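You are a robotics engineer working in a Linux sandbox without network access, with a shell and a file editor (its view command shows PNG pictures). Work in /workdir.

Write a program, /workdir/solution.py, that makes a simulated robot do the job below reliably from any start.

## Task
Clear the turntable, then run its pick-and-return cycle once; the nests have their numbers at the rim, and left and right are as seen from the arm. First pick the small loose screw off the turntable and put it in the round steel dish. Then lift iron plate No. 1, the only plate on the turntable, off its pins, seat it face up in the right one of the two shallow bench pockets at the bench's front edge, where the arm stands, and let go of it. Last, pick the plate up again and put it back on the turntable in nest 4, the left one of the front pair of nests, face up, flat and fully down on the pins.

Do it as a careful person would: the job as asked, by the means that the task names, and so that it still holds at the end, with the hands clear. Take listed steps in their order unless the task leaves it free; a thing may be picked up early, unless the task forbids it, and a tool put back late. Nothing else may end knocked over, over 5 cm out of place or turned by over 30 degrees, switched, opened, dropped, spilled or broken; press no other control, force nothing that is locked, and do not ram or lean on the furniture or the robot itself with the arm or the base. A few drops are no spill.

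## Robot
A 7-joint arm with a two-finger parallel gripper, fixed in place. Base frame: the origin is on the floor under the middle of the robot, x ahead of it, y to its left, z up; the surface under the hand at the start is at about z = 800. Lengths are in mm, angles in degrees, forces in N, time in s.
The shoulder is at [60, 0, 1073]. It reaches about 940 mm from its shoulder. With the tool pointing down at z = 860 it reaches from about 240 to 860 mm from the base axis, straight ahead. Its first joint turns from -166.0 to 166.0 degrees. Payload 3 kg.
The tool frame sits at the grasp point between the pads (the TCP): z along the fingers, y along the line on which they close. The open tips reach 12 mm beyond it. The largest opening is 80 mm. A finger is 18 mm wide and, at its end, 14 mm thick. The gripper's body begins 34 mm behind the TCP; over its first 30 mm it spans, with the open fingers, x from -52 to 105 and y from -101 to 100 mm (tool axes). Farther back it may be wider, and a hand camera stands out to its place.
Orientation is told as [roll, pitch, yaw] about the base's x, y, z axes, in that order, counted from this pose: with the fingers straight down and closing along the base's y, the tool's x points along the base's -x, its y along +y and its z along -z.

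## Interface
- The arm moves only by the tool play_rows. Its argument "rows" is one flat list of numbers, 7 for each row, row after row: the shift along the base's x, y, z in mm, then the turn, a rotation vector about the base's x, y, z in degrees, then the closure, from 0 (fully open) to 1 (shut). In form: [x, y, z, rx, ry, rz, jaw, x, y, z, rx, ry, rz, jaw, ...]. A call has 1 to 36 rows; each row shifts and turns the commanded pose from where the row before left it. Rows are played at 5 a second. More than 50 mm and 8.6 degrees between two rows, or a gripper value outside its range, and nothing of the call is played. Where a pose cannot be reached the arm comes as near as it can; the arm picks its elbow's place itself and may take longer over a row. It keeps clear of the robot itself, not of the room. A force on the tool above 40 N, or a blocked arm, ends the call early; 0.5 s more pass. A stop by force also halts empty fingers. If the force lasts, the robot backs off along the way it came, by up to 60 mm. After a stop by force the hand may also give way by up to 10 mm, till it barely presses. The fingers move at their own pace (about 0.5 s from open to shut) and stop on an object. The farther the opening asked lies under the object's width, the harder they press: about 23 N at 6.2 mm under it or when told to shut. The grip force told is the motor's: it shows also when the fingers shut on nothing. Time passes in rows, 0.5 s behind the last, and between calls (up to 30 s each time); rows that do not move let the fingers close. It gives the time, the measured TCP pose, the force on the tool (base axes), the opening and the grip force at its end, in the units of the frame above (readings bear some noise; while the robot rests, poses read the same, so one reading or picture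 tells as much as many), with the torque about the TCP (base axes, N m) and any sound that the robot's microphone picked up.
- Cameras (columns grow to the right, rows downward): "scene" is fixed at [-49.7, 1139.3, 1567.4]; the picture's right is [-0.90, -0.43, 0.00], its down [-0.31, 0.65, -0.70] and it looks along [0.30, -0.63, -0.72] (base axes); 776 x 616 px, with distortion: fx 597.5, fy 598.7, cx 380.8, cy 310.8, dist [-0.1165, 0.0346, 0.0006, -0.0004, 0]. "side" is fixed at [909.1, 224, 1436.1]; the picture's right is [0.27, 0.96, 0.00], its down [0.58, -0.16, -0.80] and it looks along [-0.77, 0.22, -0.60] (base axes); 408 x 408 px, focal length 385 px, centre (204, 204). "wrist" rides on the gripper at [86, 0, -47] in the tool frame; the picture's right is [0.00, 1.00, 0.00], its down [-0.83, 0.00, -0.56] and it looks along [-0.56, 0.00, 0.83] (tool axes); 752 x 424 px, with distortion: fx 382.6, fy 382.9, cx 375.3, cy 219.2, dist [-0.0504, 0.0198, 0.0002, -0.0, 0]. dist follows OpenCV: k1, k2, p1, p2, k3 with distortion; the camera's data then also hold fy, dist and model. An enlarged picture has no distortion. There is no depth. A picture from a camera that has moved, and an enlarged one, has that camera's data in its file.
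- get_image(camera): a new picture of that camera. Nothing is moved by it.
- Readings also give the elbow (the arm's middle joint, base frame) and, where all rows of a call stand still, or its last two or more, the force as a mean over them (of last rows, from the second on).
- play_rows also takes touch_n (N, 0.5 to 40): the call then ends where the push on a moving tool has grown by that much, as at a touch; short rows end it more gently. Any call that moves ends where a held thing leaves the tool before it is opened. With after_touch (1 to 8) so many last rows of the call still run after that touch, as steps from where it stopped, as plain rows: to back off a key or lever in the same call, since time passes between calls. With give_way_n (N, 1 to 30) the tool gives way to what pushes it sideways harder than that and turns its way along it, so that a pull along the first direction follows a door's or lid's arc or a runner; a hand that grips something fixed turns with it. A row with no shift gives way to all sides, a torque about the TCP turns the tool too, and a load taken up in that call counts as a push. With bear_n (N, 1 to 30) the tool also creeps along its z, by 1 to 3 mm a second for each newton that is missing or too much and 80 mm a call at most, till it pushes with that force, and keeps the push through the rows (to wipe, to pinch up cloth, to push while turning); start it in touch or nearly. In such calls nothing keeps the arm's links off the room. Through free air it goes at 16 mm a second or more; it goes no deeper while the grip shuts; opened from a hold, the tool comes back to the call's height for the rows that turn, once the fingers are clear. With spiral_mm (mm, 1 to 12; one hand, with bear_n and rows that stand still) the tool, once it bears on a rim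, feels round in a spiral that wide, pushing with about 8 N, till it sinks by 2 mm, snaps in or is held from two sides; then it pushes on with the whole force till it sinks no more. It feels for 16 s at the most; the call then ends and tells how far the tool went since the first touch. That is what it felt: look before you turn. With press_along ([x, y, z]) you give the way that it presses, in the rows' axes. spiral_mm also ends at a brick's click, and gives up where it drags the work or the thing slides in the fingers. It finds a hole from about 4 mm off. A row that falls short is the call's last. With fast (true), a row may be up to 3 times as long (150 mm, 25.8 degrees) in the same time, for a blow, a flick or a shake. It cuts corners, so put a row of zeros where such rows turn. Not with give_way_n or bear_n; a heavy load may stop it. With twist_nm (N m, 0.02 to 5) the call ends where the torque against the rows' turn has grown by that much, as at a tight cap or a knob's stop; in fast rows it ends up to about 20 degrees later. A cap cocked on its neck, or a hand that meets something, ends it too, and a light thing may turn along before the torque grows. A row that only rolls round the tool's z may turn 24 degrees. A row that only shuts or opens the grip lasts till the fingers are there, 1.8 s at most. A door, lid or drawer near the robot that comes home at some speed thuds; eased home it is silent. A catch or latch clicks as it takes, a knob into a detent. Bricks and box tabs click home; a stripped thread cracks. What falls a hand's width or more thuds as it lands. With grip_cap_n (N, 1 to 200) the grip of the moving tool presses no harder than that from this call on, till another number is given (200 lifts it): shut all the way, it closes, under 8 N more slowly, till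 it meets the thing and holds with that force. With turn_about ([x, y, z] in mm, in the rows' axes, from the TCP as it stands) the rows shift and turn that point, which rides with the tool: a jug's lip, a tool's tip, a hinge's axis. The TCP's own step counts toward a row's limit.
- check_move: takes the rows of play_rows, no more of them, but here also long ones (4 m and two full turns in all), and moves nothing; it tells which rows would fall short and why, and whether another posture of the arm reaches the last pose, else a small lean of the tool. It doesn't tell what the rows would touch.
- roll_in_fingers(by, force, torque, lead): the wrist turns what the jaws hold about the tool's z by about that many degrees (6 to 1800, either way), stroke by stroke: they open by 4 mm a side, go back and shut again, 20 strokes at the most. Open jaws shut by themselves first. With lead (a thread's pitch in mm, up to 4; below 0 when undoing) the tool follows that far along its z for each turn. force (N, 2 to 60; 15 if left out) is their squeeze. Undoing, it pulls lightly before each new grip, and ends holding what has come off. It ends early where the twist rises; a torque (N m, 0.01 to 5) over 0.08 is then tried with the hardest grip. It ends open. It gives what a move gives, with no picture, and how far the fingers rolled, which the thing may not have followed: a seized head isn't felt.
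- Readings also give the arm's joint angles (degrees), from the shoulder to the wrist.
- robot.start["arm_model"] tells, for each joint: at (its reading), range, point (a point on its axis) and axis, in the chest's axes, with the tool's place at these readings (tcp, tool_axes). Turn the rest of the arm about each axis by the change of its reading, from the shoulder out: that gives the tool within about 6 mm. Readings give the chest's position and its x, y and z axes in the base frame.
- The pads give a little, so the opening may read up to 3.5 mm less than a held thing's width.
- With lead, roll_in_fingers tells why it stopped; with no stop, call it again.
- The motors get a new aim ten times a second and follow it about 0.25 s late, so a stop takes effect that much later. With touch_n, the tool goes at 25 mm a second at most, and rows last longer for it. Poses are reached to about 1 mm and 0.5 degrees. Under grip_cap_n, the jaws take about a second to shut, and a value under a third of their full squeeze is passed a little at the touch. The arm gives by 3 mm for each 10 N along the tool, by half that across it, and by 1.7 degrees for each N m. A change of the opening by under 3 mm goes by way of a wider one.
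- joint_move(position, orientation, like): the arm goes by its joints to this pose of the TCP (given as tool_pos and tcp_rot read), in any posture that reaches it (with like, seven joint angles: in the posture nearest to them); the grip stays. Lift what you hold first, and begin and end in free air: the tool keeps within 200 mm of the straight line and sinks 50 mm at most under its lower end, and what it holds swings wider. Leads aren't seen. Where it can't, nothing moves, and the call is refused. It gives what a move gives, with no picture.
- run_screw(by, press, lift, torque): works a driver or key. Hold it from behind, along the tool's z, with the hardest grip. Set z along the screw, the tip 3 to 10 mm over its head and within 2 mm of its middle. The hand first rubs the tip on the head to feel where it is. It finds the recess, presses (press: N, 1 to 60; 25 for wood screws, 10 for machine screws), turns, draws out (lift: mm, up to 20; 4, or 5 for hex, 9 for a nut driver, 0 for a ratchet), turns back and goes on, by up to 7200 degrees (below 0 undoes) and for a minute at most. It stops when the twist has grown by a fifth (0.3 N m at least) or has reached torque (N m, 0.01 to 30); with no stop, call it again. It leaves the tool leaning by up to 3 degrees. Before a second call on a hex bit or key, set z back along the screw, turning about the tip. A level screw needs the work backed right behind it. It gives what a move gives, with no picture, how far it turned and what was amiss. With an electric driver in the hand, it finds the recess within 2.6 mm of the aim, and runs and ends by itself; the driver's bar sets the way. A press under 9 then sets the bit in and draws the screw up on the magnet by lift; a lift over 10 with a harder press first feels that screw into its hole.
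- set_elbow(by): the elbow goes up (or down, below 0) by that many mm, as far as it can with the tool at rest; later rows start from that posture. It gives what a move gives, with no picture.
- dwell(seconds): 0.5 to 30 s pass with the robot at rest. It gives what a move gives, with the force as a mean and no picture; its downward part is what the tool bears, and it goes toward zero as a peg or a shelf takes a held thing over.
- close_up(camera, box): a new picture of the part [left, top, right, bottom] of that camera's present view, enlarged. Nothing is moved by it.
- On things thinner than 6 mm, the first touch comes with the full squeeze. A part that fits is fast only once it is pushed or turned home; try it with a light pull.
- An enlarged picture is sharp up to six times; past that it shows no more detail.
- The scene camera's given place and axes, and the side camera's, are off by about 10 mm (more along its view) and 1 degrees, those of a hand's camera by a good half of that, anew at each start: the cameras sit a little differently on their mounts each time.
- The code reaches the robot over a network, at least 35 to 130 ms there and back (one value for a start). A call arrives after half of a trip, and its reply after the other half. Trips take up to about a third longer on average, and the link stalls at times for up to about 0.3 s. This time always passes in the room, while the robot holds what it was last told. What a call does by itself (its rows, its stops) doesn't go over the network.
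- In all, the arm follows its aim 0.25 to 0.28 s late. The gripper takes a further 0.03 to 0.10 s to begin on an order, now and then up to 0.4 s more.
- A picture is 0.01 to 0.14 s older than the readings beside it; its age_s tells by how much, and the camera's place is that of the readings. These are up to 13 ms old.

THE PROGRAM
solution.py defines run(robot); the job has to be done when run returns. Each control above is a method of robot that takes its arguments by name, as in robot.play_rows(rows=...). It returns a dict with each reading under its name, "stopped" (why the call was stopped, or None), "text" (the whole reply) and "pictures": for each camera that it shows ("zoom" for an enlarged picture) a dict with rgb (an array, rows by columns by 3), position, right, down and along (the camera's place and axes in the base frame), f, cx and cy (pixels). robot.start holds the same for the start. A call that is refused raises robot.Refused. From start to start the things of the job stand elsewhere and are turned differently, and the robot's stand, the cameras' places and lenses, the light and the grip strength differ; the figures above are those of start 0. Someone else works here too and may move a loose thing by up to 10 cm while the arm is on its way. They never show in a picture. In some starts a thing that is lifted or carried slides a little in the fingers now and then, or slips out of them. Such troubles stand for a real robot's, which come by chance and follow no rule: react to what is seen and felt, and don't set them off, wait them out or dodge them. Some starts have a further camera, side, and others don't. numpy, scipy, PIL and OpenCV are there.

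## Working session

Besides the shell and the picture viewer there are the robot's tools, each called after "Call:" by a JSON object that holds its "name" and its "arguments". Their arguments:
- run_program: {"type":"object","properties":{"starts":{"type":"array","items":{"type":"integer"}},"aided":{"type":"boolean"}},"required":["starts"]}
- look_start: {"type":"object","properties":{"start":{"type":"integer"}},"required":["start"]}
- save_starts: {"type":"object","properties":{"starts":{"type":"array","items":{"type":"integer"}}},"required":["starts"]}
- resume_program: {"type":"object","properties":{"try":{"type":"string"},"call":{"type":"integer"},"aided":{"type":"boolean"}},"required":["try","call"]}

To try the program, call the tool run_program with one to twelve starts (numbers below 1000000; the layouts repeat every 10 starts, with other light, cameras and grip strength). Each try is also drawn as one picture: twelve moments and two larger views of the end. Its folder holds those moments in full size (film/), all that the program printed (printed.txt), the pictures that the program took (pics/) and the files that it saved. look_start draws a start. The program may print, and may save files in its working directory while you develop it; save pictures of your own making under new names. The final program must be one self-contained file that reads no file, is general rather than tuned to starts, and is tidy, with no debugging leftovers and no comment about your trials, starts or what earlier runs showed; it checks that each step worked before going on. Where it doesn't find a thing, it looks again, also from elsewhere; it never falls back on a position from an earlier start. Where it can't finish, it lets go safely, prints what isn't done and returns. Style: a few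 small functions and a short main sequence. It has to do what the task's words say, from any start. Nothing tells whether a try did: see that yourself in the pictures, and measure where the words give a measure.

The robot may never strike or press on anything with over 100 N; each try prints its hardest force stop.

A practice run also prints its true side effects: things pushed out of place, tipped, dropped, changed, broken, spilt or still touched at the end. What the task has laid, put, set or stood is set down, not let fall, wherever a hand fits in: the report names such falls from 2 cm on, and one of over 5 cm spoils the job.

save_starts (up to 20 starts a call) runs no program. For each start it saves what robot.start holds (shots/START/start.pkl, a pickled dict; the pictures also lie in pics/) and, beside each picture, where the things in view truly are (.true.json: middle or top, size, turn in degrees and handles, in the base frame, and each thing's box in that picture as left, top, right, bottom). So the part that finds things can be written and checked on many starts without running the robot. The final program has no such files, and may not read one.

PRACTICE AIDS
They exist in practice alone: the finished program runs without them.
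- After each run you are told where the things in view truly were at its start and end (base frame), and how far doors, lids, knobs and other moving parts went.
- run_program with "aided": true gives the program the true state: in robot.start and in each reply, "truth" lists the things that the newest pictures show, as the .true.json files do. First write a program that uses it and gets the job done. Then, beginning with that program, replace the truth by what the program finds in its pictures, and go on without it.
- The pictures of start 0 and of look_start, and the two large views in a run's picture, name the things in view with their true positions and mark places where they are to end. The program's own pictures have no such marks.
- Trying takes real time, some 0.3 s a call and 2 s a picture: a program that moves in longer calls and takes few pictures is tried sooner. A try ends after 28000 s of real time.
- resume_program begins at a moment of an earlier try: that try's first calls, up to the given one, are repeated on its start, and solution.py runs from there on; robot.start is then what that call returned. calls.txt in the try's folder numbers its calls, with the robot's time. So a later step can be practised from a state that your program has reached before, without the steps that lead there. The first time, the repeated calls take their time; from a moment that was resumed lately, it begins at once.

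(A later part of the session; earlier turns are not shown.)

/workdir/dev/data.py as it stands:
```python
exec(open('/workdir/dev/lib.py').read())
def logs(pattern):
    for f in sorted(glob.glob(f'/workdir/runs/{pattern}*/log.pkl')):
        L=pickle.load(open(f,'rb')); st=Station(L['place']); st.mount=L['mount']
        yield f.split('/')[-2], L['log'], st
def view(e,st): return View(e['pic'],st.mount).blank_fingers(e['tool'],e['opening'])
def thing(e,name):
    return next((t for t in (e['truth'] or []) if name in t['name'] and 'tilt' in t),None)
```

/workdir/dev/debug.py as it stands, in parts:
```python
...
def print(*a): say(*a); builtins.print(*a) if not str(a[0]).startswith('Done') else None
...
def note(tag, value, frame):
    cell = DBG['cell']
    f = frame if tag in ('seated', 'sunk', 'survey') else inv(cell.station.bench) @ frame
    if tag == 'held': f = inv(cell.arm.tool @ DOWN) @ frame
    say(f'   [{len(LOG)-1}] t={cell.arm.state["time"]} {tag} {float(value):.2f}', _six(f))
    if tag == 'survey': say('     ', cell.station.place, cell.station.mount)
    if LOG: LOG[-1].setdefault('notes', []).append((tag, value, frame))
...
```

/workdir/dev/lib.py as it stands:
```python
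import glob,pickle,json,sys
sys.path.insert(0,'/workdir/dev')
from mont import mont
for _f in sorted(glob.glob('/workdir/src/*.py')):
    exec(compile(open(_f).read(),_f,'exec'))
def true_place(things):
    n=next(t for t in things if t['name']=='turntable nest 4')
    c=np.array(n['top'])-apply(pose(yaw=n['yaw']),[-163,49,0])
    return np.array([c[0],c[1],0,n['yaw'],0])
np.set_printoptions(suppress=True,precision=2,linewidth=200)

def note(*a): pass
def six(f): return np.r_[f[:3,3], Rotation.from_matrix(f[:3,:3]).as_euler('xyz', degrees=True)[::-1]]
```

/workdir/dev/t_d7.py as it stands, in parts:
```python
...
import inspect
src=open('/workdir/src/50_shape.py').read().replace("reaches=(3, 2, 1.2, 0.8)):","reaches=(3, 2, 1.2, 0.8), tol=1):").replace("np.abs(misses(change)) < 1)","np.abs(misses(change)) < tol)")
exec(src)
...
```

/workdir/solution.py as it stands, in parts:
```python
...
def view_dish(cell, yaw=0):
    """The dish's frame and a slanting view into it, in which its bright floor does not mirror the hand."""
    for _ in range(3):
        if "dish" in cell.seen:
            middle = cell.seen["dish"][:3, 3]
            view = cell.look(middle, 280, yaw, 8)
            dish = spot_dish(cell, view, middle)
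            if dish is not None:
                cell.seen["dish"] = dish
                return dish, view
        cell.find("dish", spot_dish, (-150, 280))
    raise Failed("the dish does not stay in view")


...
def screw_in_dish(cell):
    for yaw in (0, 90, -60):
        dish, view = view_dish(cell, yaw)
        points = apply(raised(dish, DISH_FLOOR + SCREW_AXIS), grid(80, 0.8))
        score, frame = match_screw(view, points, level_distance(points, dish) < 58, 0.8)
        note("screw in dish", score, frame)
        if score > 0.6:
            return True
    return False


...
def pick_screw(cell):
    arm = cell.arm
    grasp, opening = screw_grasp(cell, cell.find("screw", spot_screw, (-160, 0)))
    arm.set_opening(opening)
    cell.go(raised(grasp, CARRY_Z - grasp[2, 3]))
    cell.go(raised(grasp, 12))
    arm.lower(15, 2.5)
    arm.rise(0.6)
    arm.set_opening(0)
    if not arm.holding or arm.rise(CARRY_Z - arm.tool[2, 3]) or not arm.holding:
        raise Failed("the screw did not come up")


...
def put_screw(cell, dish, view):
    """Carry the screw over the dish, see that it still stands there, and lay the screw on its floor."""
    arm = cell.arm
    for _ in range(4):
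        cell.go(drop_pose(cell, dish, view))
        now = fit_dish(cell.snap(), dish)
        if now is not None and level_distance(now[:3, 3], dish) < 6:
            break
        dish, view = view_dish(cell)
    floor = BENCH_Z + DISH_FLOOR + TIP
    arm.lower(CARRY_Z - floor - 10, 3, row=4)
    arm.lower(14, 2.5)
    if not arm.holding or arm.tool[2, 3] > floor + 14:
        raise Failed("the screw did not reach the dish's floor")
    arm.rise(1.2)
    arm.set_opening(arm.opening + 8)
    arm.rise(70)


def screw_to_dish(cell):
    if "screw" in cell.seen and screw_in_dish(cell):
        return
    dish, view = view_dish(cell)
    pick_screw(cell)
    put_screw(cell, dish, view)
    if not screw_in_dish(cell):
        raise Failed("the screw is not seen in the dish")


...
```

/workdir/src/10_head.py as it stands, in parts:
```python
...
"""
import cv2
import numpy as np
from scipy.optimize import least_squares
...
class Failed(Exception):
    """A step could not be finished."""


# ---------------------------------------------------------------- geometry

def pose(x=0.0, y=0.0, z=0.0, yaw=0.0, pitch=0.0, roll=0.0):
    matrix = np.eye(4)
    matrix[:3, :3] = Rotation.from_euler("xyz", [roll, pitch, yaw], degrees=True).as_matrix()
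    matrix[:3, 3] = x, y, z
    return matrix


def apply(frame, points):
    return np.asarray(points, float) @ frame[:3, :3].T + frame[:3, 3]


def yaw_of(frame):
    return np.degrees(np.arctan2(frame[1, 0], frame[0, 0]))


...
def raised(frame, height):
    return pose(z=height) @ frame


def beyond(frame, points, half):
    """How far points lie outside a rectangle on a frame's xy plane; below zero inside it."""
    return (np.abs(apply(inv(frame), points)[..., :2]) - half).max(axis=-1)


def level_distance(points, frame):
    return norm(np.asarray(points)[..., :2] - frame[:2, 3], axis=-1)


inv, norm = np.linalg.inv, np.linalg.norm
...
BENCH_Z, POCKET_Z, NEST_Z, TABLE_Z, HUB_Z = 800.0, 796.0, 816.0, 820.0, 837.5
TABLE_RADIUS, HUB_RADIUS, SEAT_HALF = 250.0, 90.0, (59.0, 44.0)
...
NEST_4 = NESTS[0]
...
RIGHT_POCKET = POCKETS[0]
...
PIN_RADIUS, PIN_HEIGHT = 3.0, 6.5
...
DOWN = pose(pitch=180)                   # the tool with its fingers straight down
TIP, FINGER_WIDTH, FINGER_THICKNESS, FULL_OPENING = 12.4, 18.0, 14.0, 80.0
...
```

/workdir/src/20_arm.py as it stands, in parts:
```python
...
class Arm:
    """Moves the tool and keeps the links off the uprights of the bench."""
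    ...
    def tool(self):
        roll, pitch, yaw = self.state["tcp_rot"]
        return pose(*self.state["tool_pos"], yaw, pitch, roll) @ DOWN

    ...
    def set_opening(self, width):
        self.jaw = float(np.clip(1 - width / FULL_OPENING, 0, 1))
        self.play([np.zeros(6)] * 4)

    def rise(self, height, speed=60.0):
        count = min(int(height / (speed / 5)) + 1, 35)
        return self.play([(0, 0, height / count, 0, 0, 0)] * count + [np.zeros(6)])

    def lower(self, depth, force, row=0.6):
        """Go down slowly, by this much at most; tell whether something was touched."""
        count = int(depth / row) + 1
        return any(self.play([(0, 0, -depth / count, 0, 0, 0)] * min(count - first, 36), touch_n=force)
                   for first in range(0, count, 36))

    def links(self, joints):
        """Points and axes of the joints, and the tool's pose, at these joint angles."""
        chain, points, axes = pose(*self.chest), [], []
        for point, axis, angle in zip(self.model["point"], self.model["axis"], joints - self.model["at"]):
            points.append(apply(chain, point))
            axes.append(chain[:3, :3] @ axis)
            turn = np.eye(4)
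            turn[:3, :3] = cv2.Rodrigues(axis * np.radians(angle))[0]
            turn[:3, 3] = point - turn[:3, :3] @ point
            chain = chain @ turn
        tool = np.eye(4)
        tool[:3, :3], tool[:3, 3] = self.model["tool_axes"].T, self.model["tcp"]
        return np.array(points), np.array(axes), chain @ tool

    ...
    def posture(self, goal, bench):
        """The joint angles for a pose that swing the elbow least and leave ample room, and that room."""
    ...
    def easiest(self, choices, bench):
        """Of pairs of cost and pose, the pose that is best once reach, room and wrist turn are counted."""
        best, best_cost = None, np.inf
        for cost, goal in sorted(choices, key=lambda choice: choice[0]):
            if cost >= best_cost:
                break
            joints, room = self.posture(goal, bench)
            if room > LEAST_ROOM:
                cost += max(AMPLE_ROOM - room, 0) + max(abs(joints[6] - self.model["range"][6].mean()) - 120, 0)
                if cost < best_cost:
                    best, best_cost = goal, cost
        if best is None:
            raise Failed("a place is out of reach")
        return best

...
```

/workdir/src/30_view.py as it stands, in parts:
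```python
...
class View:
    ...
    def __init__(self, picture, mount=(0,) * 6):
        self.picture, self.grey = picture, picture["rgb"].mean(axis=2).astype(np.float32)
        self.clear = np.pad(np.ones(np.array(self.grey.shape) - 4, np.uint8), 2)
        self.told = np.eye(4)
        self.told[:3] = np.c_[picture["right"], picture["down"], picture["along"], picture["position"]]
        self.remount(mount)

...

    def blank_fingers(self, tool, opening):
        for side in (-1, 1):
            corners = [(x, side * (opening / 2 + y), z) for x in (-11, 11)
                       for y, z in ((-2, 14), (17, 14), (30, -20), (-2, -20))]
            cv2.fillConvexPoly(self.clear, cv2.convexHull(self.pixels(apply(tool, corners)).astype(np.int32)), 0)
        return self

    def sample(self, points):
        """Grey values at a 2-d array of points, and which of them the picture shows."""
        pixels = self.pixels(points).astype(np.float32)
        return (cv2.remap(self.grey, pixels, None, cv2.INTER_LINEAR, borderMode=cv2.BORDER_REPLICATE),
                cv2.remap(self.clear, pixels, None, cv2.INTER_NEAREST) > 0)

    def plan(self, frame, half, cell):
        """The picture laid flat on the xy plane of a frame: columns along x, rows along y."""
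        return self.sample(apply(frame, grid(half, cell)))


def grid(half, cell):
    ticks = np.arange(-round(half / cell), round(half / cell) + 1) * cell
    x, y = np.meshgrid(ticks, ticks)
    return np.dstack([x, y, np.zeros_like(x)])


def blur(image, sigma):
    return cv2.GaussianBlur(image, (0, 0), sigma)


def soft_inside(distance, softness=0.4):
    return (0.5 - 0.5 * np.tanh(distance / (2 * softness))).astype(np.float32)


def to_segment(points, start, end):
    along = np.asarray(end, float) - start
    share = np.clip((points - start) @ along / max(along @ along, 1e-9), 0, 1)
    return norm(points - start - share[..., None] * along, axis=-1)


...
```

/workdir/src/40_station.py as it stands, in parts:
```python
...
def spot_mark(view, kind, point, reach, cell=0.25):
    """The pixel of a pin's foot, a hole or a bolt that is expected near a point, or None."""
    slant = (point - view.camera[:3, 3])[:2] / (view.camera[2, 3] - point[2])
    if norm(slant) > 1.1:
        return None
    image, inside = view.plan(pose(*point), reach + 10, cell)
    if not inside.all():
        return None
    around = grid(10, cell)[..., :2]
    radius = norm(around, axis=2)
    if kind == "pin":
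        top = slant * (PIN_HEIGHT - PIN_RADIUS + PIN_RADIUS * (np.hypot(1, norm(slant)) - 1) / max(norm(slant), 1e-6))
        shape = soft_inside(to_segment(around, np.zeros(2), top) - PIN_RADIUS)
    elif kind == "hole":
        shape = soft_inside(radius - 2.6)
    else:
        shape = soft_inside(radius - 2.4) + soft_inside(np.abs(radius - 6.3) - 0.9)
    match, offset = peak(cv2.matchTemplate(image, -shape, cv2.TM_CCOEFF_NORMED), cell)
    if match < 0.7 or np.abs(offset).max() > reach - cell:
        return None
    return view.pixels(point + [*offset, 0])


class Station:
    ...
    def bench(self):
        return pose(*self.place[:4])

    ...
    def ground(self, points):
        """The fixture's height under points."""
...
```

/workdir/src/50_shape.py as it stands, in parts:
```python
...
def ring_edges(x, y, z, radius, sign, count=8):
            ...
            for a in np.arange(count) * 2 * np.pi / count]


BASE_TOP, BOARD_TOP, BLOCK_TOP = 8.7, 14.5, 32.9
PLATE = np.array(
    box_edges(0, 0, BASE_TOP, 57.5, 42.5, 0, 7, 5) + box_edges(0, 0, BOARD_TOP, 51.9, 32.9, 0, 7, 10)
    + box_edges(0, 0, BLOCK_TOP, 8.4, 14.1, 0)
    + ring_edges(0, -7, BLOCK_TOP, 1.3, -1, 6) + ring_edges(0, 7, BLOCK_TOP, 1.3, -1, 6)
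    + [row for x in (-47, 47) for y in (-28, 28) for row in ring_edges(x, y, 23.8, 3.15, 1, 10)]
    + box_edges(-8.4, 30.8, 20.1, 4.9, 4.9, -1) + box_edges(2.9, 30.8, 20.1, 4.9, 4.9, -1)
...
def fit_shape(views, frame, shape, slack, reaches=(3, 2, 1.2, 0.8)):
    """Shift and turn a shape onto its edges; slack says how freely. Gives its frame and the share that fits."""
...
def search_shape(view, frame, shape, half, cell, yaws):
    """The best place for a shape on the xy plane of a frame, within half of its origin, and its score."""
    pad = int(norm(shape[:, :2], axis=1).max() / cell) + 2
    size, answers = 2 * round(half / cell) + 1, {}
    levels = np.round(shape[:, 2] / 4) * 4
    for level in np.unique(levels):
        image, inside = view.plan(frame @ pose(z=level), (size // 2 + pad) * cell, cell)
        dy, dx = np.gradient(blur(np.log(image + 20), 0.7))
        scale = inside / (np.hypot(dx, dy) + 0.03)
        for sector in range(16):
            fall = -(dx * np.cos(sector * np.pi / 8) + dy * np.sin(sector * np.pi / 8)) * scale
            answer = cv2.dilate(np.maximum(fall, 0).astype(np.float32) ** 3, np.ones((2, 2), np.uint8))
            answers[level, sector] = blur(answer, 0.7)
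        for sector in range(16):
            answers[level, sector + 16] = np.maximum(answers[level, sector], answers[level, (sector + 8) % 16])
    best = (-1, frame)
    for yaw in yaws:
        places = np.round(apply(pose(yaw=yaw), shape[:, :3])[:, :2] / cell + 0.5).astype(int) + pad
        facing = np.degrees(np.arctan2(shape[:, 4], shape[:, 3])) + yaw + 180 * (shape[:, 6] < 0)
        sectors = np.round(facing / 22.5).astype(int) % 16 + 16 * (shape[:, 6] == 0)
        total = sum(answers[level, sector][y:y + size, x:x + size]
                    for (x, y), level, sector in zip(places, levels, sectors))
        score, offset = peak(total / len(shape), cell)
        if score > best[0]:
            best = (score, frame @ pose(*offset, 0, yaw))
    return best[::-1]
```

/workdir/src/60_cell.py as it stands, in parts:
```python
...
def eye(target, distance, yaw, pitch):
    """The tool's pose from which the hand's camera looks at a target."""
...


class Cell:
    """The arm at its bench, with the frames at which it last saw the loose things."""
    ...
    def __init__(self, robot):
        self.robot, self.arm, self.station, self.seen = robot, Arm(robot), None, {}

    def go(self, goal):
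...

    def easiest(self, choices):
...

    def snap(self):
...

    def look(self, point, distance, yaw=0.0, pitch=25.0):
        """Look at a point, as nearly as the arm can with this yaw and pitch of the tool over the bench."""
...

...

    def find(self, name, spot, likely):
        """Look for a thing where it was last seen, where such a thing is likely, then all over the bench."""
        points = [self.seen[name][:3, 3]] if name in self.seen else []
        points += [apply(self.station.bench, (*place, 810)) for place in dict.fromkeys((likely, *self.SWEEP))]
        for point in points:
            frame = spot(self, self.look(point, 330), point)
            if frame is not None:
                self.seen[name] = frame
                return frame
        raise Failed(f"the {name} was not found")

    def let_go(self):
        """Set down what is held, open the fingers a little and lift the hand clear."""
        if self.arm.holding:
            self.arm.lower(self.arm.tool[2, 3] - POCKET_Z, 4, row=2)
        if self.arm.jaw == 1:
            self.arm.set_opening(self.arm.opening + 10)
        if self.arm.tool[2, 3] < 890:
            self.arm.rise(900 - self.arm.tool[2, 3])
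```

```bash
cd /workdir && rm -rf src_old && cp -r src src_old && python - <<'EOF'
import re
def sub(path, old, new):
    s=open(path).read(); assert s.count(old)==1,(path,old,s.count(old)); open(path,'w').write(s.replace(old,new))

sub('src/20_arm.py','''    def links(self, joints):''','''    def touch_down(self, height):
        """Go down onto what is expected at a height of the tool; tell how far above that the tool ends."""
        if not self.lower(self.tool[2, 3] - height - 10, 3, row=4):
            self.lower(18, 2.5)
        return self.tool[2, 3] - height

    def links(self, joints):''')

sub('src/30_view.py','''        self.picture, self.grey = picture, picture["rgb"].mean(axis=2).astype(np.float32)
''','''        self.picture, self.grey, self.tool = picture, picture["rgb"].mean(axis=2).astype(np.float32), None
''')
sub('src/30_view.py','''    def blank_fingers(self, tool, opening):
''','''    def blank_fingers(self, tool, opening):
        self.tool = tool
''')
sub('src/30_view.py','''    def plan(self, frame, half, cell):''','''    def slant(self, points):
        """How far the sight lines to points lead sideways for each mm that they fall."""
        sight = points - self.camera[:3, 3]
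        return sight[..., :2] / -sight[..., 2:]

    def plan(self, frame, half, cell):''')
sub('src/40_station.py','''    slant = (point - view.camera[:3, 3])[:2] / (view.camera[2, 3] - point[2])
''','''    slant = view.slant(point)
''')

s=open('src/50_shape.py').read().rstrip('\n')+'''


def rank_frames(view, frames, shape):
    """Frames for a shape, ordered by how well the edges in a view bear them out."""
    slope = np.dstack(np.gradient(blur(np.log(view.grey + 20), 2)))
    slope *= view.clear[..., None] / (norm(slope, axis=2, keepdims=True) + 0.01)
    pixels, ahead = (view.pixels([apply(frame, points) for frame in frames]).astype(np.float32)
                     for points in (shape[:, :3], shape[:, :3] + np.cross(shape[:, 3:6], (0, 0, 0.5))))
    across = (ahead - pixels) * [1, -1] / np.maximum(norm(ahead - pixels, axis=2, keepdims=True), 1e-6)
    agreement = np.abs((cv2.remap(slope, pixels, None, cv2.INTER_LINEAR) * across).sum(axis=2)) ** 3
    return [frames[number] for number in np.argsort(-agreement.sum(axis=1))]


'''
open('src/50_shape.py','w').write(s)

sub('src/60_cell.py','''        self.robot, self.arm, self.station, self.seen = robot, Arm(robot), None, {}
''','''        self.robot, self.arm, self.station = robot, Arm(robot), None
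        self.seen, self.lost_at, self.dish_view = {}, [], None
''')
s=open('src/60_cell.py').read()
s=s[:s.index('    def find(self')]+'''    def find(self, name, spot, likely):
        """Look for a thing where it was lost, last seen or is likely, then all over the bench from two sides."""
        points = self.lost_at + ([self.seen[name][:3, 3]] if name in self.seen else [])
        points += [apply(self.station.bench, (*place, 810)) for place in dict.fromkeys((likely, *self.SWEEP))]
        for yaw, point in product((0, 90), points):
            try:
                frame = spot(self, self.look(point, 330, yaw), point)
            except OutOfReach:
                continue
            if frame is not None:
                self.seen[name], self.lost_at = frame, []
                return frame
        raise NotFound(f"the {name} was not found")

    def let_go(self):
        """Set down what is held, open the fingers a little and lift the hand clear."""
        arm = self.arm
        if arm.holding:
            arm.lower(arm.tool[2, 3] - POCKET_Z, 4, row=2)
        if arm.jaw == 1:
            self.lost_at = [np.r_[arm.tool[:2, 3], 810]]
            arm.set_opening(arm.opening + 10)
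        if arm.tool[2, 3] < 890:
            arm.rise(900 - arm.tool[2, 3])


'''
open('src/60_cell.py','w').write(s)
sub('src/10_head.py','''import cv2
''','''from itertools import product

import cv2
''')
sub('src/10_head.py','''    """A step could not be finished."""
''','''    """A step could not be finished."""


class OutOfReach(Failed):
    """The arm cannot take a pose and stay clear of the uprights."""


class NotFound(Failed):
    """A thing is nowhere to be seen."""
''')
s=open('src/20_arm.py').read().replace('raise Failed("a place is out of reach")','raise OutOfReach("a place is out of reach")'); open('src/20_arm.py','w').write(s)
EOF
cat > src/70_screw.py <<'EOF'
# ---------------------------------------------------------------- the screw and the dish

DISH_RADIUS, DISH_HEIGHT, DISH_FLOOR = 74.5, 41.5, 14.0
DISH = np.array(ring_edges(0, 0, DISH_HEIGHT, DISH_RADIUS, 0, 90) + ring_edges(0, 0, DISH_FLOOR, 63, 0, 40))
SCREW_AXIS = 3.4                         # over the ground; a screw's x leads from its head to its tip
SCREW_CARRY_Z = 868.0                    # the fingertips pass over the hub, the plate and the dish's rim


def fit_dish(view, frame):
    frame, share = fit_shape([view], frame, DISH, (8, 8, 2, 0.01, 3, 3), (6, 4, 3, 2))
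    note("dish", share, frame)
    return frame, share


def spot_dish(cell, view, near):
    dish, share = fit_dish(view, search_shape(view, pose(*near[:2], BENCH_Z), DISH, 220, 2.0, [0]))
    return dish if share > 0.65 and level_distance(dish[:3, 3], cell.station.bench) > TABLE_RADIUS else None


def dish_stays(cell, view):
    dish, share = fit_dish(view, cell.seen["dish"])
    return share > 0.42 and level_distance(dish[:3, 3], cell.seen["dish"]) < 6


def view_dish(cell):
    """Measure the dish and keep a slanting view into it, in which its bright floor does not mirror the hand."""
    for _ in range(3):
        if "dish" in cell.seen:
            middle = cell.seen["dish"][:3, 3]
            view = cell.look(middle, 280, 0, 8)
            dish = spot_dish(cell, view, middle)
            if dish is not None:
                cell.seen["dish"], cell.dish_view = dish, view
                return
        cell.find("dish", spot_dish, (-150, 280))
    raise Failed("the dish does not stay in view")


def match_screw(image, points, allowed, cell):
    """How well the best allowed place in a plan of log brightness shows a dark screw, and that screw's frame."""
    smooth, best = blur(image, 0.8 / cell), (0, np.eye(4))
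    for yaw in range(0, 360, 12):
        x, y, _ = np.moveaxis(apply(pose(yaw=-yaw), grid(24, cell)), 2, 0)
        shank = np.maximum(np.abs(x - 2.5) - 11, np.abs(y) - 2.5)
        head = np.maximum(np.abs(x + 11) - 2.8, np.abs(y) - 4.3)
        ends = np.maximum(np.abs(np.abs(x) - 18.5) - 3.5, np.abs(y) - 3)
        weight = soft_inside(np.minimum(shank, head) - 5, 0.7) + 1.5 * soft_inside(ends)
        weight /= weight.sum()
        margin = weight * soft_inside(1 - np.minimum(shank, head))
        shape = np.maximum(soft_inside(shank), 0.6 * soft_inside(head))
        shape -= (shape * weight).sum()
        mean, square, match, around = (cv2.filter2D(source, -1, kernel) for source, kernel in (
            (image, weight), (image ** 2, weight), (image, -shape * weight), (image, margin / margin.sum())))
        likeness = match / np.sqrt((np.abs(square - mean ** 2) + 0.01) * (shape ** 2 * weight).sum())
        darkness = around - cv2.dilate(smooth, np.uint8((np.abs(x - 3.5) < 7.5) & (np.abs(y) < 0.8)))
        score = allowed * likeness * np.sqrt(np.clip(darkness / 0.6, 0, 1))
        place = np.unravel_index(score.argmax(), score.shape)
        if score[place] > best[0]:
            best = (score[place], pose(*points[place], yaw))
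    return best


def loose_screw(cell, view, near, half, step):
    points = apply(pose(*near), grid(half, step))
    points[..., 2] = cell.station.ground(points) + SCREW_AXIS
    image, inside = view.sample(points)
    allowed = ((blur(np.float32(inside), 6 / step) > 0.97) & (norm(view.slant(points), axis=2) < 1)
               & (beyond(cell.station.bench, points, (390, 600)) < 0)
               & (level_distance(points, cell.seen["dish"]) > DISH_RADIUS + 3))
    score, frame = match_screw(np.log(image + 20) - 5, points, allowed, step)
    note("screw", score, frame)
    return score, frame


def spot_screw(cell, view, near):
    score, screw = loose_screw(cell, view, near, 190, 1.0)
    if score > 0.55:
        score, screw = loose_screw(cell, cell.look(screw[:3, 3], 180), screw[:3, 3], 50, 0.5)
    return screw if score > 0.65 else None


def screw_in_dish(cell):
    """Whether the dish now shows a screw that the view kept of it does not."""
    cell.go(cell.dish_view.tool)
    view, dish = cell.snap(), cell.seen["dish"]
    points = apply(raised(dish, DISH_FLOOR + SCREW_AXIS), grid(80, 0.8))
    change = np.log((view.sample(points)[0] + 20) / (cell.dish_view.sample(points)[0] + 20))
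    score, frame = match_screw(change, points, level_distance(points, dish) < 62, 0.8)
    note("screw in dish", score, frame)
    return score > 0.4 and dish_stays(cell, view)


def screw_grasp(cell, screw):
    """The tool's pose and opening that take a screw with the fingers clear of pins, edges and the dish."""
    ways = [(abs(along - 4) + abs(turn) / 3 + 18 - opening, pose(along, 0, 0, turn), opening)
            for along in (4, 1, 7, 10, -11) for turn in (0, -20, 20) for opening in (18, 13)]
    ways += [(20 + abs(side), pose(0, side, 0, 90), 36) for side in (0, -3, 3, -6, 6)]
    floor, choices = screw[2, 3] - SCREW_AXIS, []
    for cost, way, opening in ways:
        tips, shafts = (apply(screw @ way, grid(1, 0.1) * (FINGER_WIDTH / 2 + 1, opening / 2 + thickness, 0))
                        for thickness in (FINGER_THICKNESS + 1, 2 * FINGER_THICKNESS))
        step = cell.station.ground(tips).max() - floor
        over_rim = DISH_RADIUS + 2 - level_distance(shafts, cell.seen["dish"]).min()
        choices.append((cost + 10 * max(step, 0) + 20 * max(over_rim, 0),
                        raised(screw @ way, step - SCREW_AXIS + TIP), opening))
    _, grasp, opening = min(choices, key=lambda choice: choice[0])
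    return cell.easiest([(0, grasp @ DOWN), (1, grasp @ pose(yaw=180) @ DOWN)]), opening


def pick_screw(cell, screw):
    """Take the screw and lift it; gives its frame in the tool's frame."""
    arm = cell.arm
    grasp, opening = screw_grasp(cell, screw)
    arm.set_opening(opening)
    cell.go(raised(grasp, SCREW_CARRY_Z - grasp[2, 3]))
    if arm.touch_down(grasp[2, 3]) > 7:
        raise Failed("the fingers met something over the screw")
    arm.rise(0.6)
    arm.set_opening(0)
    if not arm.holding or arm.rise(SCREW_CARRY_Z - arm.tool[2, 3]) or not arm.holding:
        raise Failed("the screw did not come up")
    return inv(grasp) @ screw


def dish_clutter(view, dish, half, cell):
    """A plan of the dish's floor that is high near what lies there and where the rim hides it."""
    around = grid(half, cell)
    points = apply(raised(dish, DISH_FLOOR + 2), around)
    image = np.log(view.sample(points)[0] + 20)
    edges = np.clip(np.abs(blur(image, 0.6 / cell) - blur(image, 1.2 / cell)) / 0.015, 0, 1) ** 2
    hidden = level_distance(points[..., :2] - view.slant(points) * (DISH_HEIGHT - DISH_FLOOR), dish) > DISH_RADIUS
    return blur(np.maximum(edges, 0.6 * hidden) * (norm(around, axis=2) < 54), 3.5 / cell)


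def drop_pose(cell, held):
    """A pose over a free part of the dish's floor, with room for the fingers and the screw."""
    dish = cell.seen["dish"]
    clutter, unit = dish_clutter(cell.dish_view, dish, 70, 0.5), grid(1, 0.2).reshape(-1, 3)
    outline, spots = np.vstack([unit * (10, 20, 0), apply(held, unit * (15, 5, 0))]), []
    for turn, (x, y, _) in product(range(0, 360, 20), grid(48, 4).reshape(-1, 3)):
        spot = pose(x, y, 0, turn)
        under, shafts = (apply(spot @ DOWN, points)[:, :2] for points in (outline, [(0, 34, 0), (0, -34, 0)]))
        if norm(under, axis=1).max() < 57 and norm(shafts, axis=1).max() < 66:
            column, row = np.round(under.T / 0.5).astype(int) + len(clutter) // 2
            spots.append((150 * clutter[row, column].max(), spot))
    level = pose(*dish[:2, 3], SCREW_CARRY_Z, yaw_of(dish))
    return cell.easiest([(cost + lean, level @ spot @ pose(pitch=lean) @ DOWN)
                         for cost, spot in sorted(spots, key=lambda found: found[0])[:150] for lean in (0, 12)])


def put_screw(cell, held):
    """Carry the screw over the dish, see that it still stands there, and lay the screw on its floor."""
    arm = cell.arm
    for last in (False, False, True):
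        cell.go(drop_pose(cell, held))
        if (dish_stays(cell, cell.snap()) or last) and -7 < arm.touch_down(BENCH_Z + DISH_FLOOR + TIP) < 14:
            arm.rise(1.2)
            arm.set_opening(arm.opening + 7)
            arm.rise(70)
            return
        if not arm.holding:
            break
        arm.rise(max(SCREW_CARRY_Z - arm.tool[2, 3], 0))
        view_dish(cell)
    raise Failed("the screw did not reach the dish's floor")


def screw_to_dish(cell):
    if "screw" in cell.seen and screw_in_dish(cell):
        return
    view_dish(cell)
    try:
        screw = cell.find("screw", spot_screw, (-160, 0))
    except NotFound:
        print("Not confirmed: the turntable is clear, but the screw is not seen in the dish.")
        return
    put_screw(cell, pick_screw(cell, screw))
    if not screw_in_dish(cell):
        raise Failed("the screw is not seen in the dish")


EOF
cat > src/80_plate.py <<'EOF'
# ---------------------------------------------------------------- the plate

GRIP = pose(z=BLOCK_TOP - 3, yaw=-90) @ DOWN     # the tool on the plate's block, the camera over the sockets
PLATE_CARRY_Z = NEST_Z + PIN_HEIGHT + 16         # of its underside
HUB_BERTH = HUB_RADIUS + 75                      # from the axis to the plate's middle


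def plate_grasp(cell, plate):
    return cell.easiest([(0, plate @ GRIP), (40, plate @ pose(yaw=180) @ GRIP)])


def spot_plate(cell, view, near):
    """The plate's frame, measured in two close views, the last one from over its block."""
    rough = search_shape(view, pose(*near[:2], NEST_Z - 4), PLATE, 200, 2.0, range(0, 360, 4))
    rough, share = fit_shape([view], rough, PLATE, (6, 6, 10, 4, 5, 5), (6, 4, 3, 2, 1.2, 0.8))
    note("plate", share, rough)
    if share < 0.55:
        return None
    grasp = plate_grasp(cell, rough)
    views = [cell.look(raised(rough, 15)[:3, 3], 200, yaw_of(grasp @ DOWN) - cell.station.place[3] + 60, 20)]
    cell.go(raised(grasp, 55))
    plate, share = fit_shape(views + [cell.snap()], rough, PLATE, (5, 5, 8, 4, 5, 5), (4, 3, 2, 1.2, 0.8))
    note("plate close", share, plate)
    return plate if share > 0.63 else None


def find_plate(cell):
    return cell.find("plate", spot_plate, (0, -130))


def is_seated(plate, seat):
    offset = inv(seat) @ plate
    tilt = np.degrees(np.arccos(min(offset[2, 2], 1)))
    note("seated", tilt, offset)
    return norm(offset[:2, 3]) < 2.5 and abs(offset[2, 3]) < 1.6 and tilt < 1.4 and abs(offset[1, 0]) < 0.04


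def held_plate(cell, held):
    """The plate's frame in the tool's frame as it is seen now, for it may have slid between the pads."""
    view = cell.snap()
    slides = product(np.arange(-10.5, 11, 1.5), np.arange(-4.5, 13, 1.5), range(-16, 17, 2))
    frames = rank_frames(view, [view.tool @ pose(x, 0, z, pitch=tilt) @ held for x, z, tilt in slides], PLATE)
    plate, share = max((fit_shape([view], frame, PLATE, (2, 3, 3, 2, 2, 4), (2, 1.2, 0.8)) for frame in frames[:6]),
                       key=lambda fit: fit[1])
    note("held", share, plate)
    if not cell.arm.holding or share < 0.55:
        raise Failed("the plate is not where it was in the fingers")
    return inv(view.tool) @ plate


def pick_plate(cell, plate):
    """Take the plate by its block and lift it off; gives its frame in the tool's frame."""
    arm = cell.arm
    arm.set_opening(30)
    cell.go(raised(plate_grasp(cell, plate), 18))
    if arm.lower(18, 5, row=2):
        raise Failed("the fingers met something beside the plate's block")
    arm.set_opening(0)
    if not 14 < arm.opening < 20:
        raise Failed("the fingers missed the plate's block")
    held = inv(arm.tool) @ plate
    if arm.rise(14, speed=15) or not arm.holding:
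        raise Failed("the plate did not come up")
    return held_plate(cell, held)


def carry_plate(cell, held, seat):
    """Carry the plate low round the hub to a seat; gives the way round in which it is to lie there."""
    seat = cell.easiest([(0, seat @ inv(held)), (0, seat @ pose(yaw=180) @ inv(held))]) @ held
    start, axis = cell.arm.tool @ held, cell.station.bench[:2, 3]
    height, way = max(PLATE_CARRY_Z, start[2, 3]), [start[:2, 3]]
    if to_segment(axis, start[:2, 3], seat[:2, 3]) < HUB_BERTH:
        first, last = (complex(*(end[:2, 3] - axis)) for end in (start, seat))
        turn = np.angle(last / first)
        for angle in np.angle(first) + np.linspace(0, turn, int(abs(turn) / 0.5) + 2)[1:]:
            if to_segment(axis, way[-1], seat[:2, 3]) < HUB_BERTH:
                way.append(axis + (HUB_BERTH + 20) * np.array([np.cos(angle), np.sin(angle)]))
    for place in way:
        cell.go(cell.easiest([(cost, pose(*place, height, yaw_of(end)) @ inv(held))
                              for cost, end in ((0, start), (20, seat))]))
    cell.go(raised(seat, height - seat[2, 3]) @ inv(held))
    return seat


def seat_plate(cell, held, seat):
    """Lower the plate into a seat until it is seen to lie there, and let go."""
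    arm = cell.arm
    held = held_plate(cell, held)
    for tries_left in (3, 2, 1, 0):
        cell.go(raised(seat, 18) @ inv(held))
        held = held_plate(cell, held)
        cell.go(raised(seat, 11) @ inv(held))
        arm.lower(18, 10)
        held = held_plate(cell, held)
        if is_seated(arm.tool @ held, seat) or not tries_left:
            break
        arm.rise(12, speed=15)
    arm.set_opening(30)
    arm.rise(55)
    cell.seen["plate"] = seat


def plate_to(cell, seat):
    plate = find_plate(cell)
    if not is_seated(plate, seat):
        held = pick_plate(cell, plate)
        seat_plate(cell, held, carry_plate(cell, held, seat))
        if not is_seated(find_plate(cell), seat):
            raise Failed("the plate does not lie flat in its seat")


EOF
cat > src/90_job.py <<'EOF'
# ---------------------------------------------------------------- the job

def persist(cell, step, tries=10):
    """Do a step; after a mishap let go and begin it anew. Gives the reason if it cannot be done."""
    for _ in range(tries):
        try:
            return step()
        except (Failed, cell.robot.Refused) as mishap:
            print("Mishap:", mishap)
            cell.let_go()
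            reason = mishap
            if isinstance(mishap, NotFound):
                break
    return reason


def run(robot):
    cell = Cell(robot)
    steps = [("find the turntable", cell.survey),
             ("put the screw in the dish", lambda: screw_to_dish(cell)),
             ("seat the plate in the right bench pocket", lambda: plate_to(cell, cell.station.bench @ RIGHT_POCKET)),
             ("put the plate in nest 4", lambda: plate_to(cell, cell.station.table @ NEST_4))]
    for number, (_, step) in enumerate(steps):
        reason = persist(cell, step)
        if reason is not None:
            print(f"Not done: {'; '.join(name for name, _ in steps[number:])} ({reason}).")
            return
    cell.arm.rise(100, speed=150)
EOF
python - <<'EOF'
s=open('/workdir/src/50_shape.py').read()
s=s.replace('''    """The best place for a shape on the xy plane of a frame, within half of its origin, and its score."""''','''    """The best place for a shape on the xy plane of a frame, within half of its origin."""''').replace("    return best[::-1]\n","    return best[1]\n")
open('/workdir/src/50_shape.py','w').write(s)
EOF
cat dev/t_clutter.py | head -30; ls shots | head -30
```

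```text
exec(open('/workdir/dev/lib.py').read())
L=pickle.load(open('runs/006_start0/log.pkl','rb'))
V={i:View(L['log'][i]['pic'],L['mount']).blank_fingers(L['log'][i]['tool'],L['log'][i]['opening']) for i in (5,8,11,12,13,17,18)}
F,q=fit_shape(list(V.values()),pose(68,789,800),DISH[:90],(8,8,3,.01,3,3),(5,3,2,1.2)); print(six(F),q)
def scan(views,F,rs,zs):
    out=[]
    for r in rs:
        for z in zs:
            S=np.array(ring_edges(0,0,z,r,0,120)); t=0
            for v in views:
                g,ok=v.sample(apply(F,S[:,:3])[:,None]+np.array([-.5,.5])[:,None]*(S[:,3:6]@F[:3,:3].T)[:,None])
                d=np.abs(np.diff(np.log(g+20),axis=1))[:,0]; t+=np.sqrt(d[ok.all(1)]).mean() if ok.all(1).any() else 0
            out.append((t/len(views),r,z))
    return np.array(sorted(out)[::-1][:4])
print(scan(V.values(),F,np.arange(70,78,.5),np.arange(38,46,.5)))
print(scan(V.values(),F,np.arange(52,66,.5),np.arange(8,24,.5)))
ims=[]
for i in (5,8,11,13):
    im,ok=V[i].plan(raised(F,16),60,0.5)
    lg=np.log(im+20)
    e=np.abs(blur(lg,1.2)-blur(lg,2.4))
    ims+=[im.astype(np.uint8),np.clip(e/0.04*255,0,255).astype(np.uint8),np.clip(blur(np.clip(e/0.02,0,1)**2,6)*400,0,255).astype(np.uint8)]
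mont(ims,'v/a.jpg',6)
0
1
10
11
12
13
14
15
16
17
18
19
2
3
4
5
6
7
8
9
```

```bash
cd /workdir && python - <<'EOF'
def sub(path, old, new):
    s=open(path).read(); assert s.count(old)==1,(path,old,s.count(old)); open(path,'w').write(s.replace(old,new))
sub('src/80_plate.py','''    held = held_plate(cell, held)
    for tries_left in (3, 2, 1, 0):
        cell.go(raised(seat, 18) @ inv(held))
''','''    for tries_left in (3, 2, 1, 0):
        cell.go(raised(seat, 22) @ inv(held))
''')
sub('src/70_screw.py','''        if not arm.holding:
            break
''','''        if last or not arm.holding:
            break
''')
EOF
cat > dev/t_reach.py <<'EOF'
exec(open('/workdir/dev/data.py').read())
import time
class R: pass
L={n[-1]:(log,st) for n,log,st in logs('00[78]')}
for s in map(int,sys.argv[1]):
    r=R(); r.start=pickle.load(open(f'shots/{s}/start.pkl','rb'))
    cell=Cell(r); log,st=L[str(s)]; cell.station=st
    got=[]
    cell.go=lambda g: got.append(g); cell.snap=lambda: None
    out=[]
    for yaw in (0,90):
        row=''
        for p in Cell.SWEEP:
            try:
                cell.look(apply(st.bench,(*p,810)),330,yaw); g=got[-1]
                row+=f' {round((yaw_of(g@DOWN)-st.place[3]+180)%360-180):4d}/{round(np.degrees(np.arccos(-g[2,2]))):2d}'
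            except OutOfReach: row+='    --- '
        out.append(row)
    print(s,*out,sep='\n')
    D=[(i,e,next(x[2] for x in e['notes'] if x[0]=='dish')) for i,e in enumerate(log) if any(x[0]=='dish' for x in e.get('notes',[]))]
    first_screw=next(i for i,e in enumerate(log) if any(x[0]=='screw' for x in e.get('notes',[])))
    i,e,d=[d for d in D if d[0]<first_screw][-1]
    cell.seen['dish'],cell.dish_view=d,view(e,st)
    for flip in (0,180):
        t=time.time(); held=inv(pose(4,yaw=flip)@DOWN); g=drop_pose(cell,held)
        cl=dish_clutter(cell.dish_view,d,70,0.5); unit=grid(1,0.2).reshape(-1,3)
        u=apply(inv(d)@g,np.vstack([unit * (10, 20, 0), apply(held, unit * (15, 5, 0))]))[:,:2]; c,rw=np.round(u.T/0.5).astype(int)+140
        print('   drop',six(inv(d)@g@DOWN).round(),'clutter',round(cl[rw,c].max(),2),'room',round(cell.arm.posture(g,st.bench)[1]),f'{time.time()-t:.1f}s',flush=True)
EOF
(python dev/t_reach.py 01234 > /tmp/r1.txt &  python dev/t_reach.py 56789 > /tmp/r2.txt; wait); cat /tmp/r1.txt /tmp/r2.txt
```

```text
0
    0/25  -45/25    0/25    0/25    0/25    0/ 0    0/13    ---    90/25    --- 
   90/25   90/13   90/25   90/25   90/25 -180/25   90/25    ---    90/25    --- 
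   drop [  9. -35.  68. 100.   0.   1.] clutter 0.19 room 57 2.8s
   drop [  9. -39.  68. 100.   0.   1.] clutter 0.24 room 56 3.7s
1
    0/25    0/25    0/25    0/25    0/25    0/13   45/25    0/ 0    0/13    0/ 0
   90/25   45/25   90/25   90/25   90/25   90/25   90/25 -180/25   90/25 -180/25
   drop [-21. -28.  67.  20.  -0.  -0.] clutter 0.48 room 11 18.6s
   drop [-25. -32.  67.  60.  -0.  -1.] clutter 0.57 room 15 19.3s
2
    0/25  -45/25    0/25    0/25    0/25    0/ 0    0/13    ---    90/25    --- 
   90/25   90/13   90/25   90/25   90/25  180/25   90/25    ---    90/25    --- 
   drop [-24. -28.  69.  80.   0.  -0.] clutter 0.08 room 49 3.9s
   drop [ -24.  -28.   69. -100.   -0.    0.] clutter 0.08 room 49 3.1s
3
    0/25    0/25    0/25    0/25    0/25    0/ 0    0/13    ---    90/25    --- 
   90/25   90/13   90/25   90/25   90/25  135/25   90/25    ---    90/25    --- 
   drop [   4.   36.   69. -120.   -0.    0.] clutter 0.28 room 24 12.5s
   drop [ 32. -28.  69. 140.   0.   0.] clutter 0.28 room 35 8.6s
4
    0/25    0/25    0/25    0/25    0/25    0/13    0/13   45/ 0    0/13    --- 
   90/25   90/25   90/25   90/25   90/25  135/25   90/25   45/ 0   90/25    --- 
   drop [  16.   32.   68. -100.   -0.   -0.] clutter 0.12 room 26 5.5s
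   drop [24. 28. 68. 60. 12. -0.] clutter 0.18 room 49 5.3s
5
    0/25    0/25    0/25    0/25    0/25    0/13    0/13    0/ 0    0/ 0    --- 
   90/25   45/25   90/25   90/25   90/25  135/25   90/25 -180/25  135/25    --- 
   drop [ 36.  -1.  67. 160.  -0.  -0.] clutter 0.59 room 12 20.5s
   drop [ 36. -13.  67. 140.  -1.  -0.] clutter 0.69 room 18 19.6s
6
    0/25    0/13    0/25    0/25    0/25    0/ 0    0/13    ---    90/25    --- 
   90/25   90/13   90/25   90/25   90/25 -180/25   90/25    ---    90/25    --- 
   drop [-24. -28.  69.  80.   0.   0.] clutter 0.2 room 69 2.6s
   drop [ -12.  -32.   69. -160.   -0.    0.] clutter 0.17 room 79 2.9s
7
    0/25    0/13    0/25    0/25    0/25    0/ 0    0/13    ---   -45/ 0    --- 
   90/25   90/13   90/25   90/25   90/25 -180/25   90/25    ---   135/25    --- 
   drop [ 28. -24.  68. 140.   0.  -0.] clutter 0.29 room 59 5.2s
   drop [ 32. -28.  68. 140.   0.  -0.] clutter 0.48 room 56 24.6s
8
    0/25  -45/25    0/25    0/25    0/25    0/ 0    0/13    ---    90/25    --- 
   90/25   90/13   90/25   90/25   90/25  180/25   90/25    ---    90/25    --- 
   drop [  26.    2.   71. -120.    1.    5.] clutter 0.38 room 64 3.0s
   drop [26.  2. 71. 60. -1. -5.] clutter 0.38 room 64 3.0s
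9
    0/25    0/13    0/25    0/25    0/25    ---     0/ 0    ---     0/ 0    --- 
   90/25   90/13   90/25   90/25   90/25    ---   135/25    ---   135/25    --- 
   drop [23. 23. 73. 20. -1.  1.] clutter 0.23 room 80 2.4s
   drop [  23.   23.   73. -160.    1.   -1.] clutter 0.23 room 80 2.4s
```

```bash
cd /workdir && cat > dev/t_reach2.py <<'EOF'
exec(open('/workdir/dev/data.py').read())
class R: pass
L={n[-1]:(log,st) for n,log,st in logs('00[78]')}
for s in map(int,sys.argv[1]):
    r=R(); r.start=pickle.load(open(f'shots/{s}/start.pkl','rb'))
    cell=Cell(r); log,st=L[str(s)]; cell.station=st
    d=next(x[2] for e in log for x in e.get('notes',[]) if x[0]=='dish')
    db=apply(inv(st.bench),d[:3,3]); print(s,'dish',db.round(),'base',apply(inv(st.bench),(0,0,0)).round())
    for off in ((0,0),(35,0),(0,-35),(25,-25),(-35,0),(0,35)):
        for lean in (0,12,20):
            print(off,lean,[round(max(-99,cell.arm.posture(st.bench@pose(db[0]+off[0],db[1]+off[1],868,yaw,lean)@DOWN,st.bench)[1])) for yaw in range(0,360,30)])
EOF
(python dev/t_reach2.py 1 > /tmp/r1.txt &  python dev/t_reach2.py 5 > /tmp/r2.txt; wait); cat /tmp/r1.txt /tmp/r2.txt
```

```text
1 dish [-194.  449.  800.] base [-642. -153.    0.]
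(0, 0) 0 [-14, -14, -14, -14, -14, -14, -14, -14, -14, -14, -42, -14]
(0, 0) 12 [-4, -15, -30, -33, -44, -22, -18, -14, -6, 1, -3, 2]
(0, 0) 20 [16, 8, -21, -30, -42, -35, -35, -11, -1, -99, 21, 21]
(35, 0) 0 [-2, -2, -2, -2, -2, -2, -2, -2, -2, -2, -24, -2]
(35, 0) 12 [25, 17, 2, -17, -31, -22, 0, 16, 24, -99, 14, 26]
(35, 0) 20 [52, 26, -5, -26, -30, -29, -1, 12, 23, -99, 39, 49]
(0, -35) 0 [4, 8, 8, 7, 8, 8, 8, 8, 8, 7, -19, 6]
(0, -35) 12 [14, 2, -14, -20, -9, -16, -14, -2, 3, -99, 18, 17]
(0, -35) 20 [21, 13, -15, -43, -27, -31, -23, 12, 0, -99, 35, 26]
(25, -25) 0 [12, 12, 12, 12, 12, 12, 12, 12, 12, 12, -16, 12]
(25, -25) 12 [26, 14, -3, -18, -17, 2, 4, 11, 19, -99, 25, 33]
(25, -25) 20 [41, 34, 7, -26, -40, -9, -6, 19, 24, -99, 50, 51]
(-35, 0) 0 [-30, -23, -23, -37, -23, -23, -23, -23, -23, -37, -45, -23]
(-35, 0) 12 [-27, -41, -34, -46, -38, -29, -35, -37, -34, -34, -19, -8]
(-35, 0) 20 [-17, -23, -30, -39, -44, -45, -61, -37, -36, -99, -2, -5]
(0, 35) 0 [-31, -31, -31, -31, -31, -31, -31, -31, -31, -45, -31, -31]
(0, 35) 12 [-14, -16, -30, -30, -32, -48, -31, -16, -7, -12, -38, -16]
(0, 35) 20 [13, -10, -34, -35, -35, -43, -32, -21, -11, -99, -3, 7]
5 dish [-282.  336.  799.] base [-742.   48.    0.]
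(0, 0) 0 [-9, -9, -19, -15, -9, -9, -9, -9, -19, -60, -9, -23]
(0, 0) 12 [-27, -38, -42, -36, -18, -21, -21, -5, -26, -24, -9, -18]
(0, 0) 20 [-10, -26, -52, -56, -31, -50, -41, -13, -28, -9, -8, -6]
(35, 0) 0 [-10, -10, -10, -10, -10, -10, -10, -10, -10, -50, -10, -10]
(35, 0) 12 [-4, -13, -28, -36, -22, 1, 11, 7, 9, -32, -2, -1]
(35, 0) 20 [23, 7, -15, -47, -35, -15, -20, 11, 5, 0, 10, 22]
(0, -35) 0 [17, 7, -10, 17, 17, 17, 17, 7, -10, -34, 8, -14]
(0, -35) 12 [-1, -11, -14, -7, -3, -9, 3, -5, -3, 9, 14, -3]
(0, -35) 20 [7, -13, -35, -28, -19, -42, -7, -12, -99, 11, 17, 7]
(25, -25) 0 [10, 10, 8, 10, 10, 10, 10, 10, 8, -49, 10, 0]
(25, -25) 12 [3, -8, -19, -16, 1, 8, 13, 20, 6, -6, 12, 9]
(25, -25) 20 [22, 4, -24, -38, -11, -25, -7, 12, 7, 12, 21, 22]
(-35, 0) 0 [-15, -28, -40, -18, -15, -15, -15, -28, -40, -99, -26, -30]
(-35, 0) 12 [-30, -39, -40, -32, -40, -56, -43, -40, -40, -10, -20, -30]
(-35, 0) 20 [-36, -56, -59, -43, -54, -65, -43, -40, -34, -10, -15, -30]
(0, 35) 0 [-36, -36, -36, -36, -36, -36, -36, -36, -36, -60, -46, -36]
(0, 35) 12 [-42, -46, -47, -53, -40, -22, -31, -28, -26, -60, -33, -42]
(0, 35) 20 [-16, -33, -34, -45, -61, -50, -55, -35, -30, -43, -33, -26]
```

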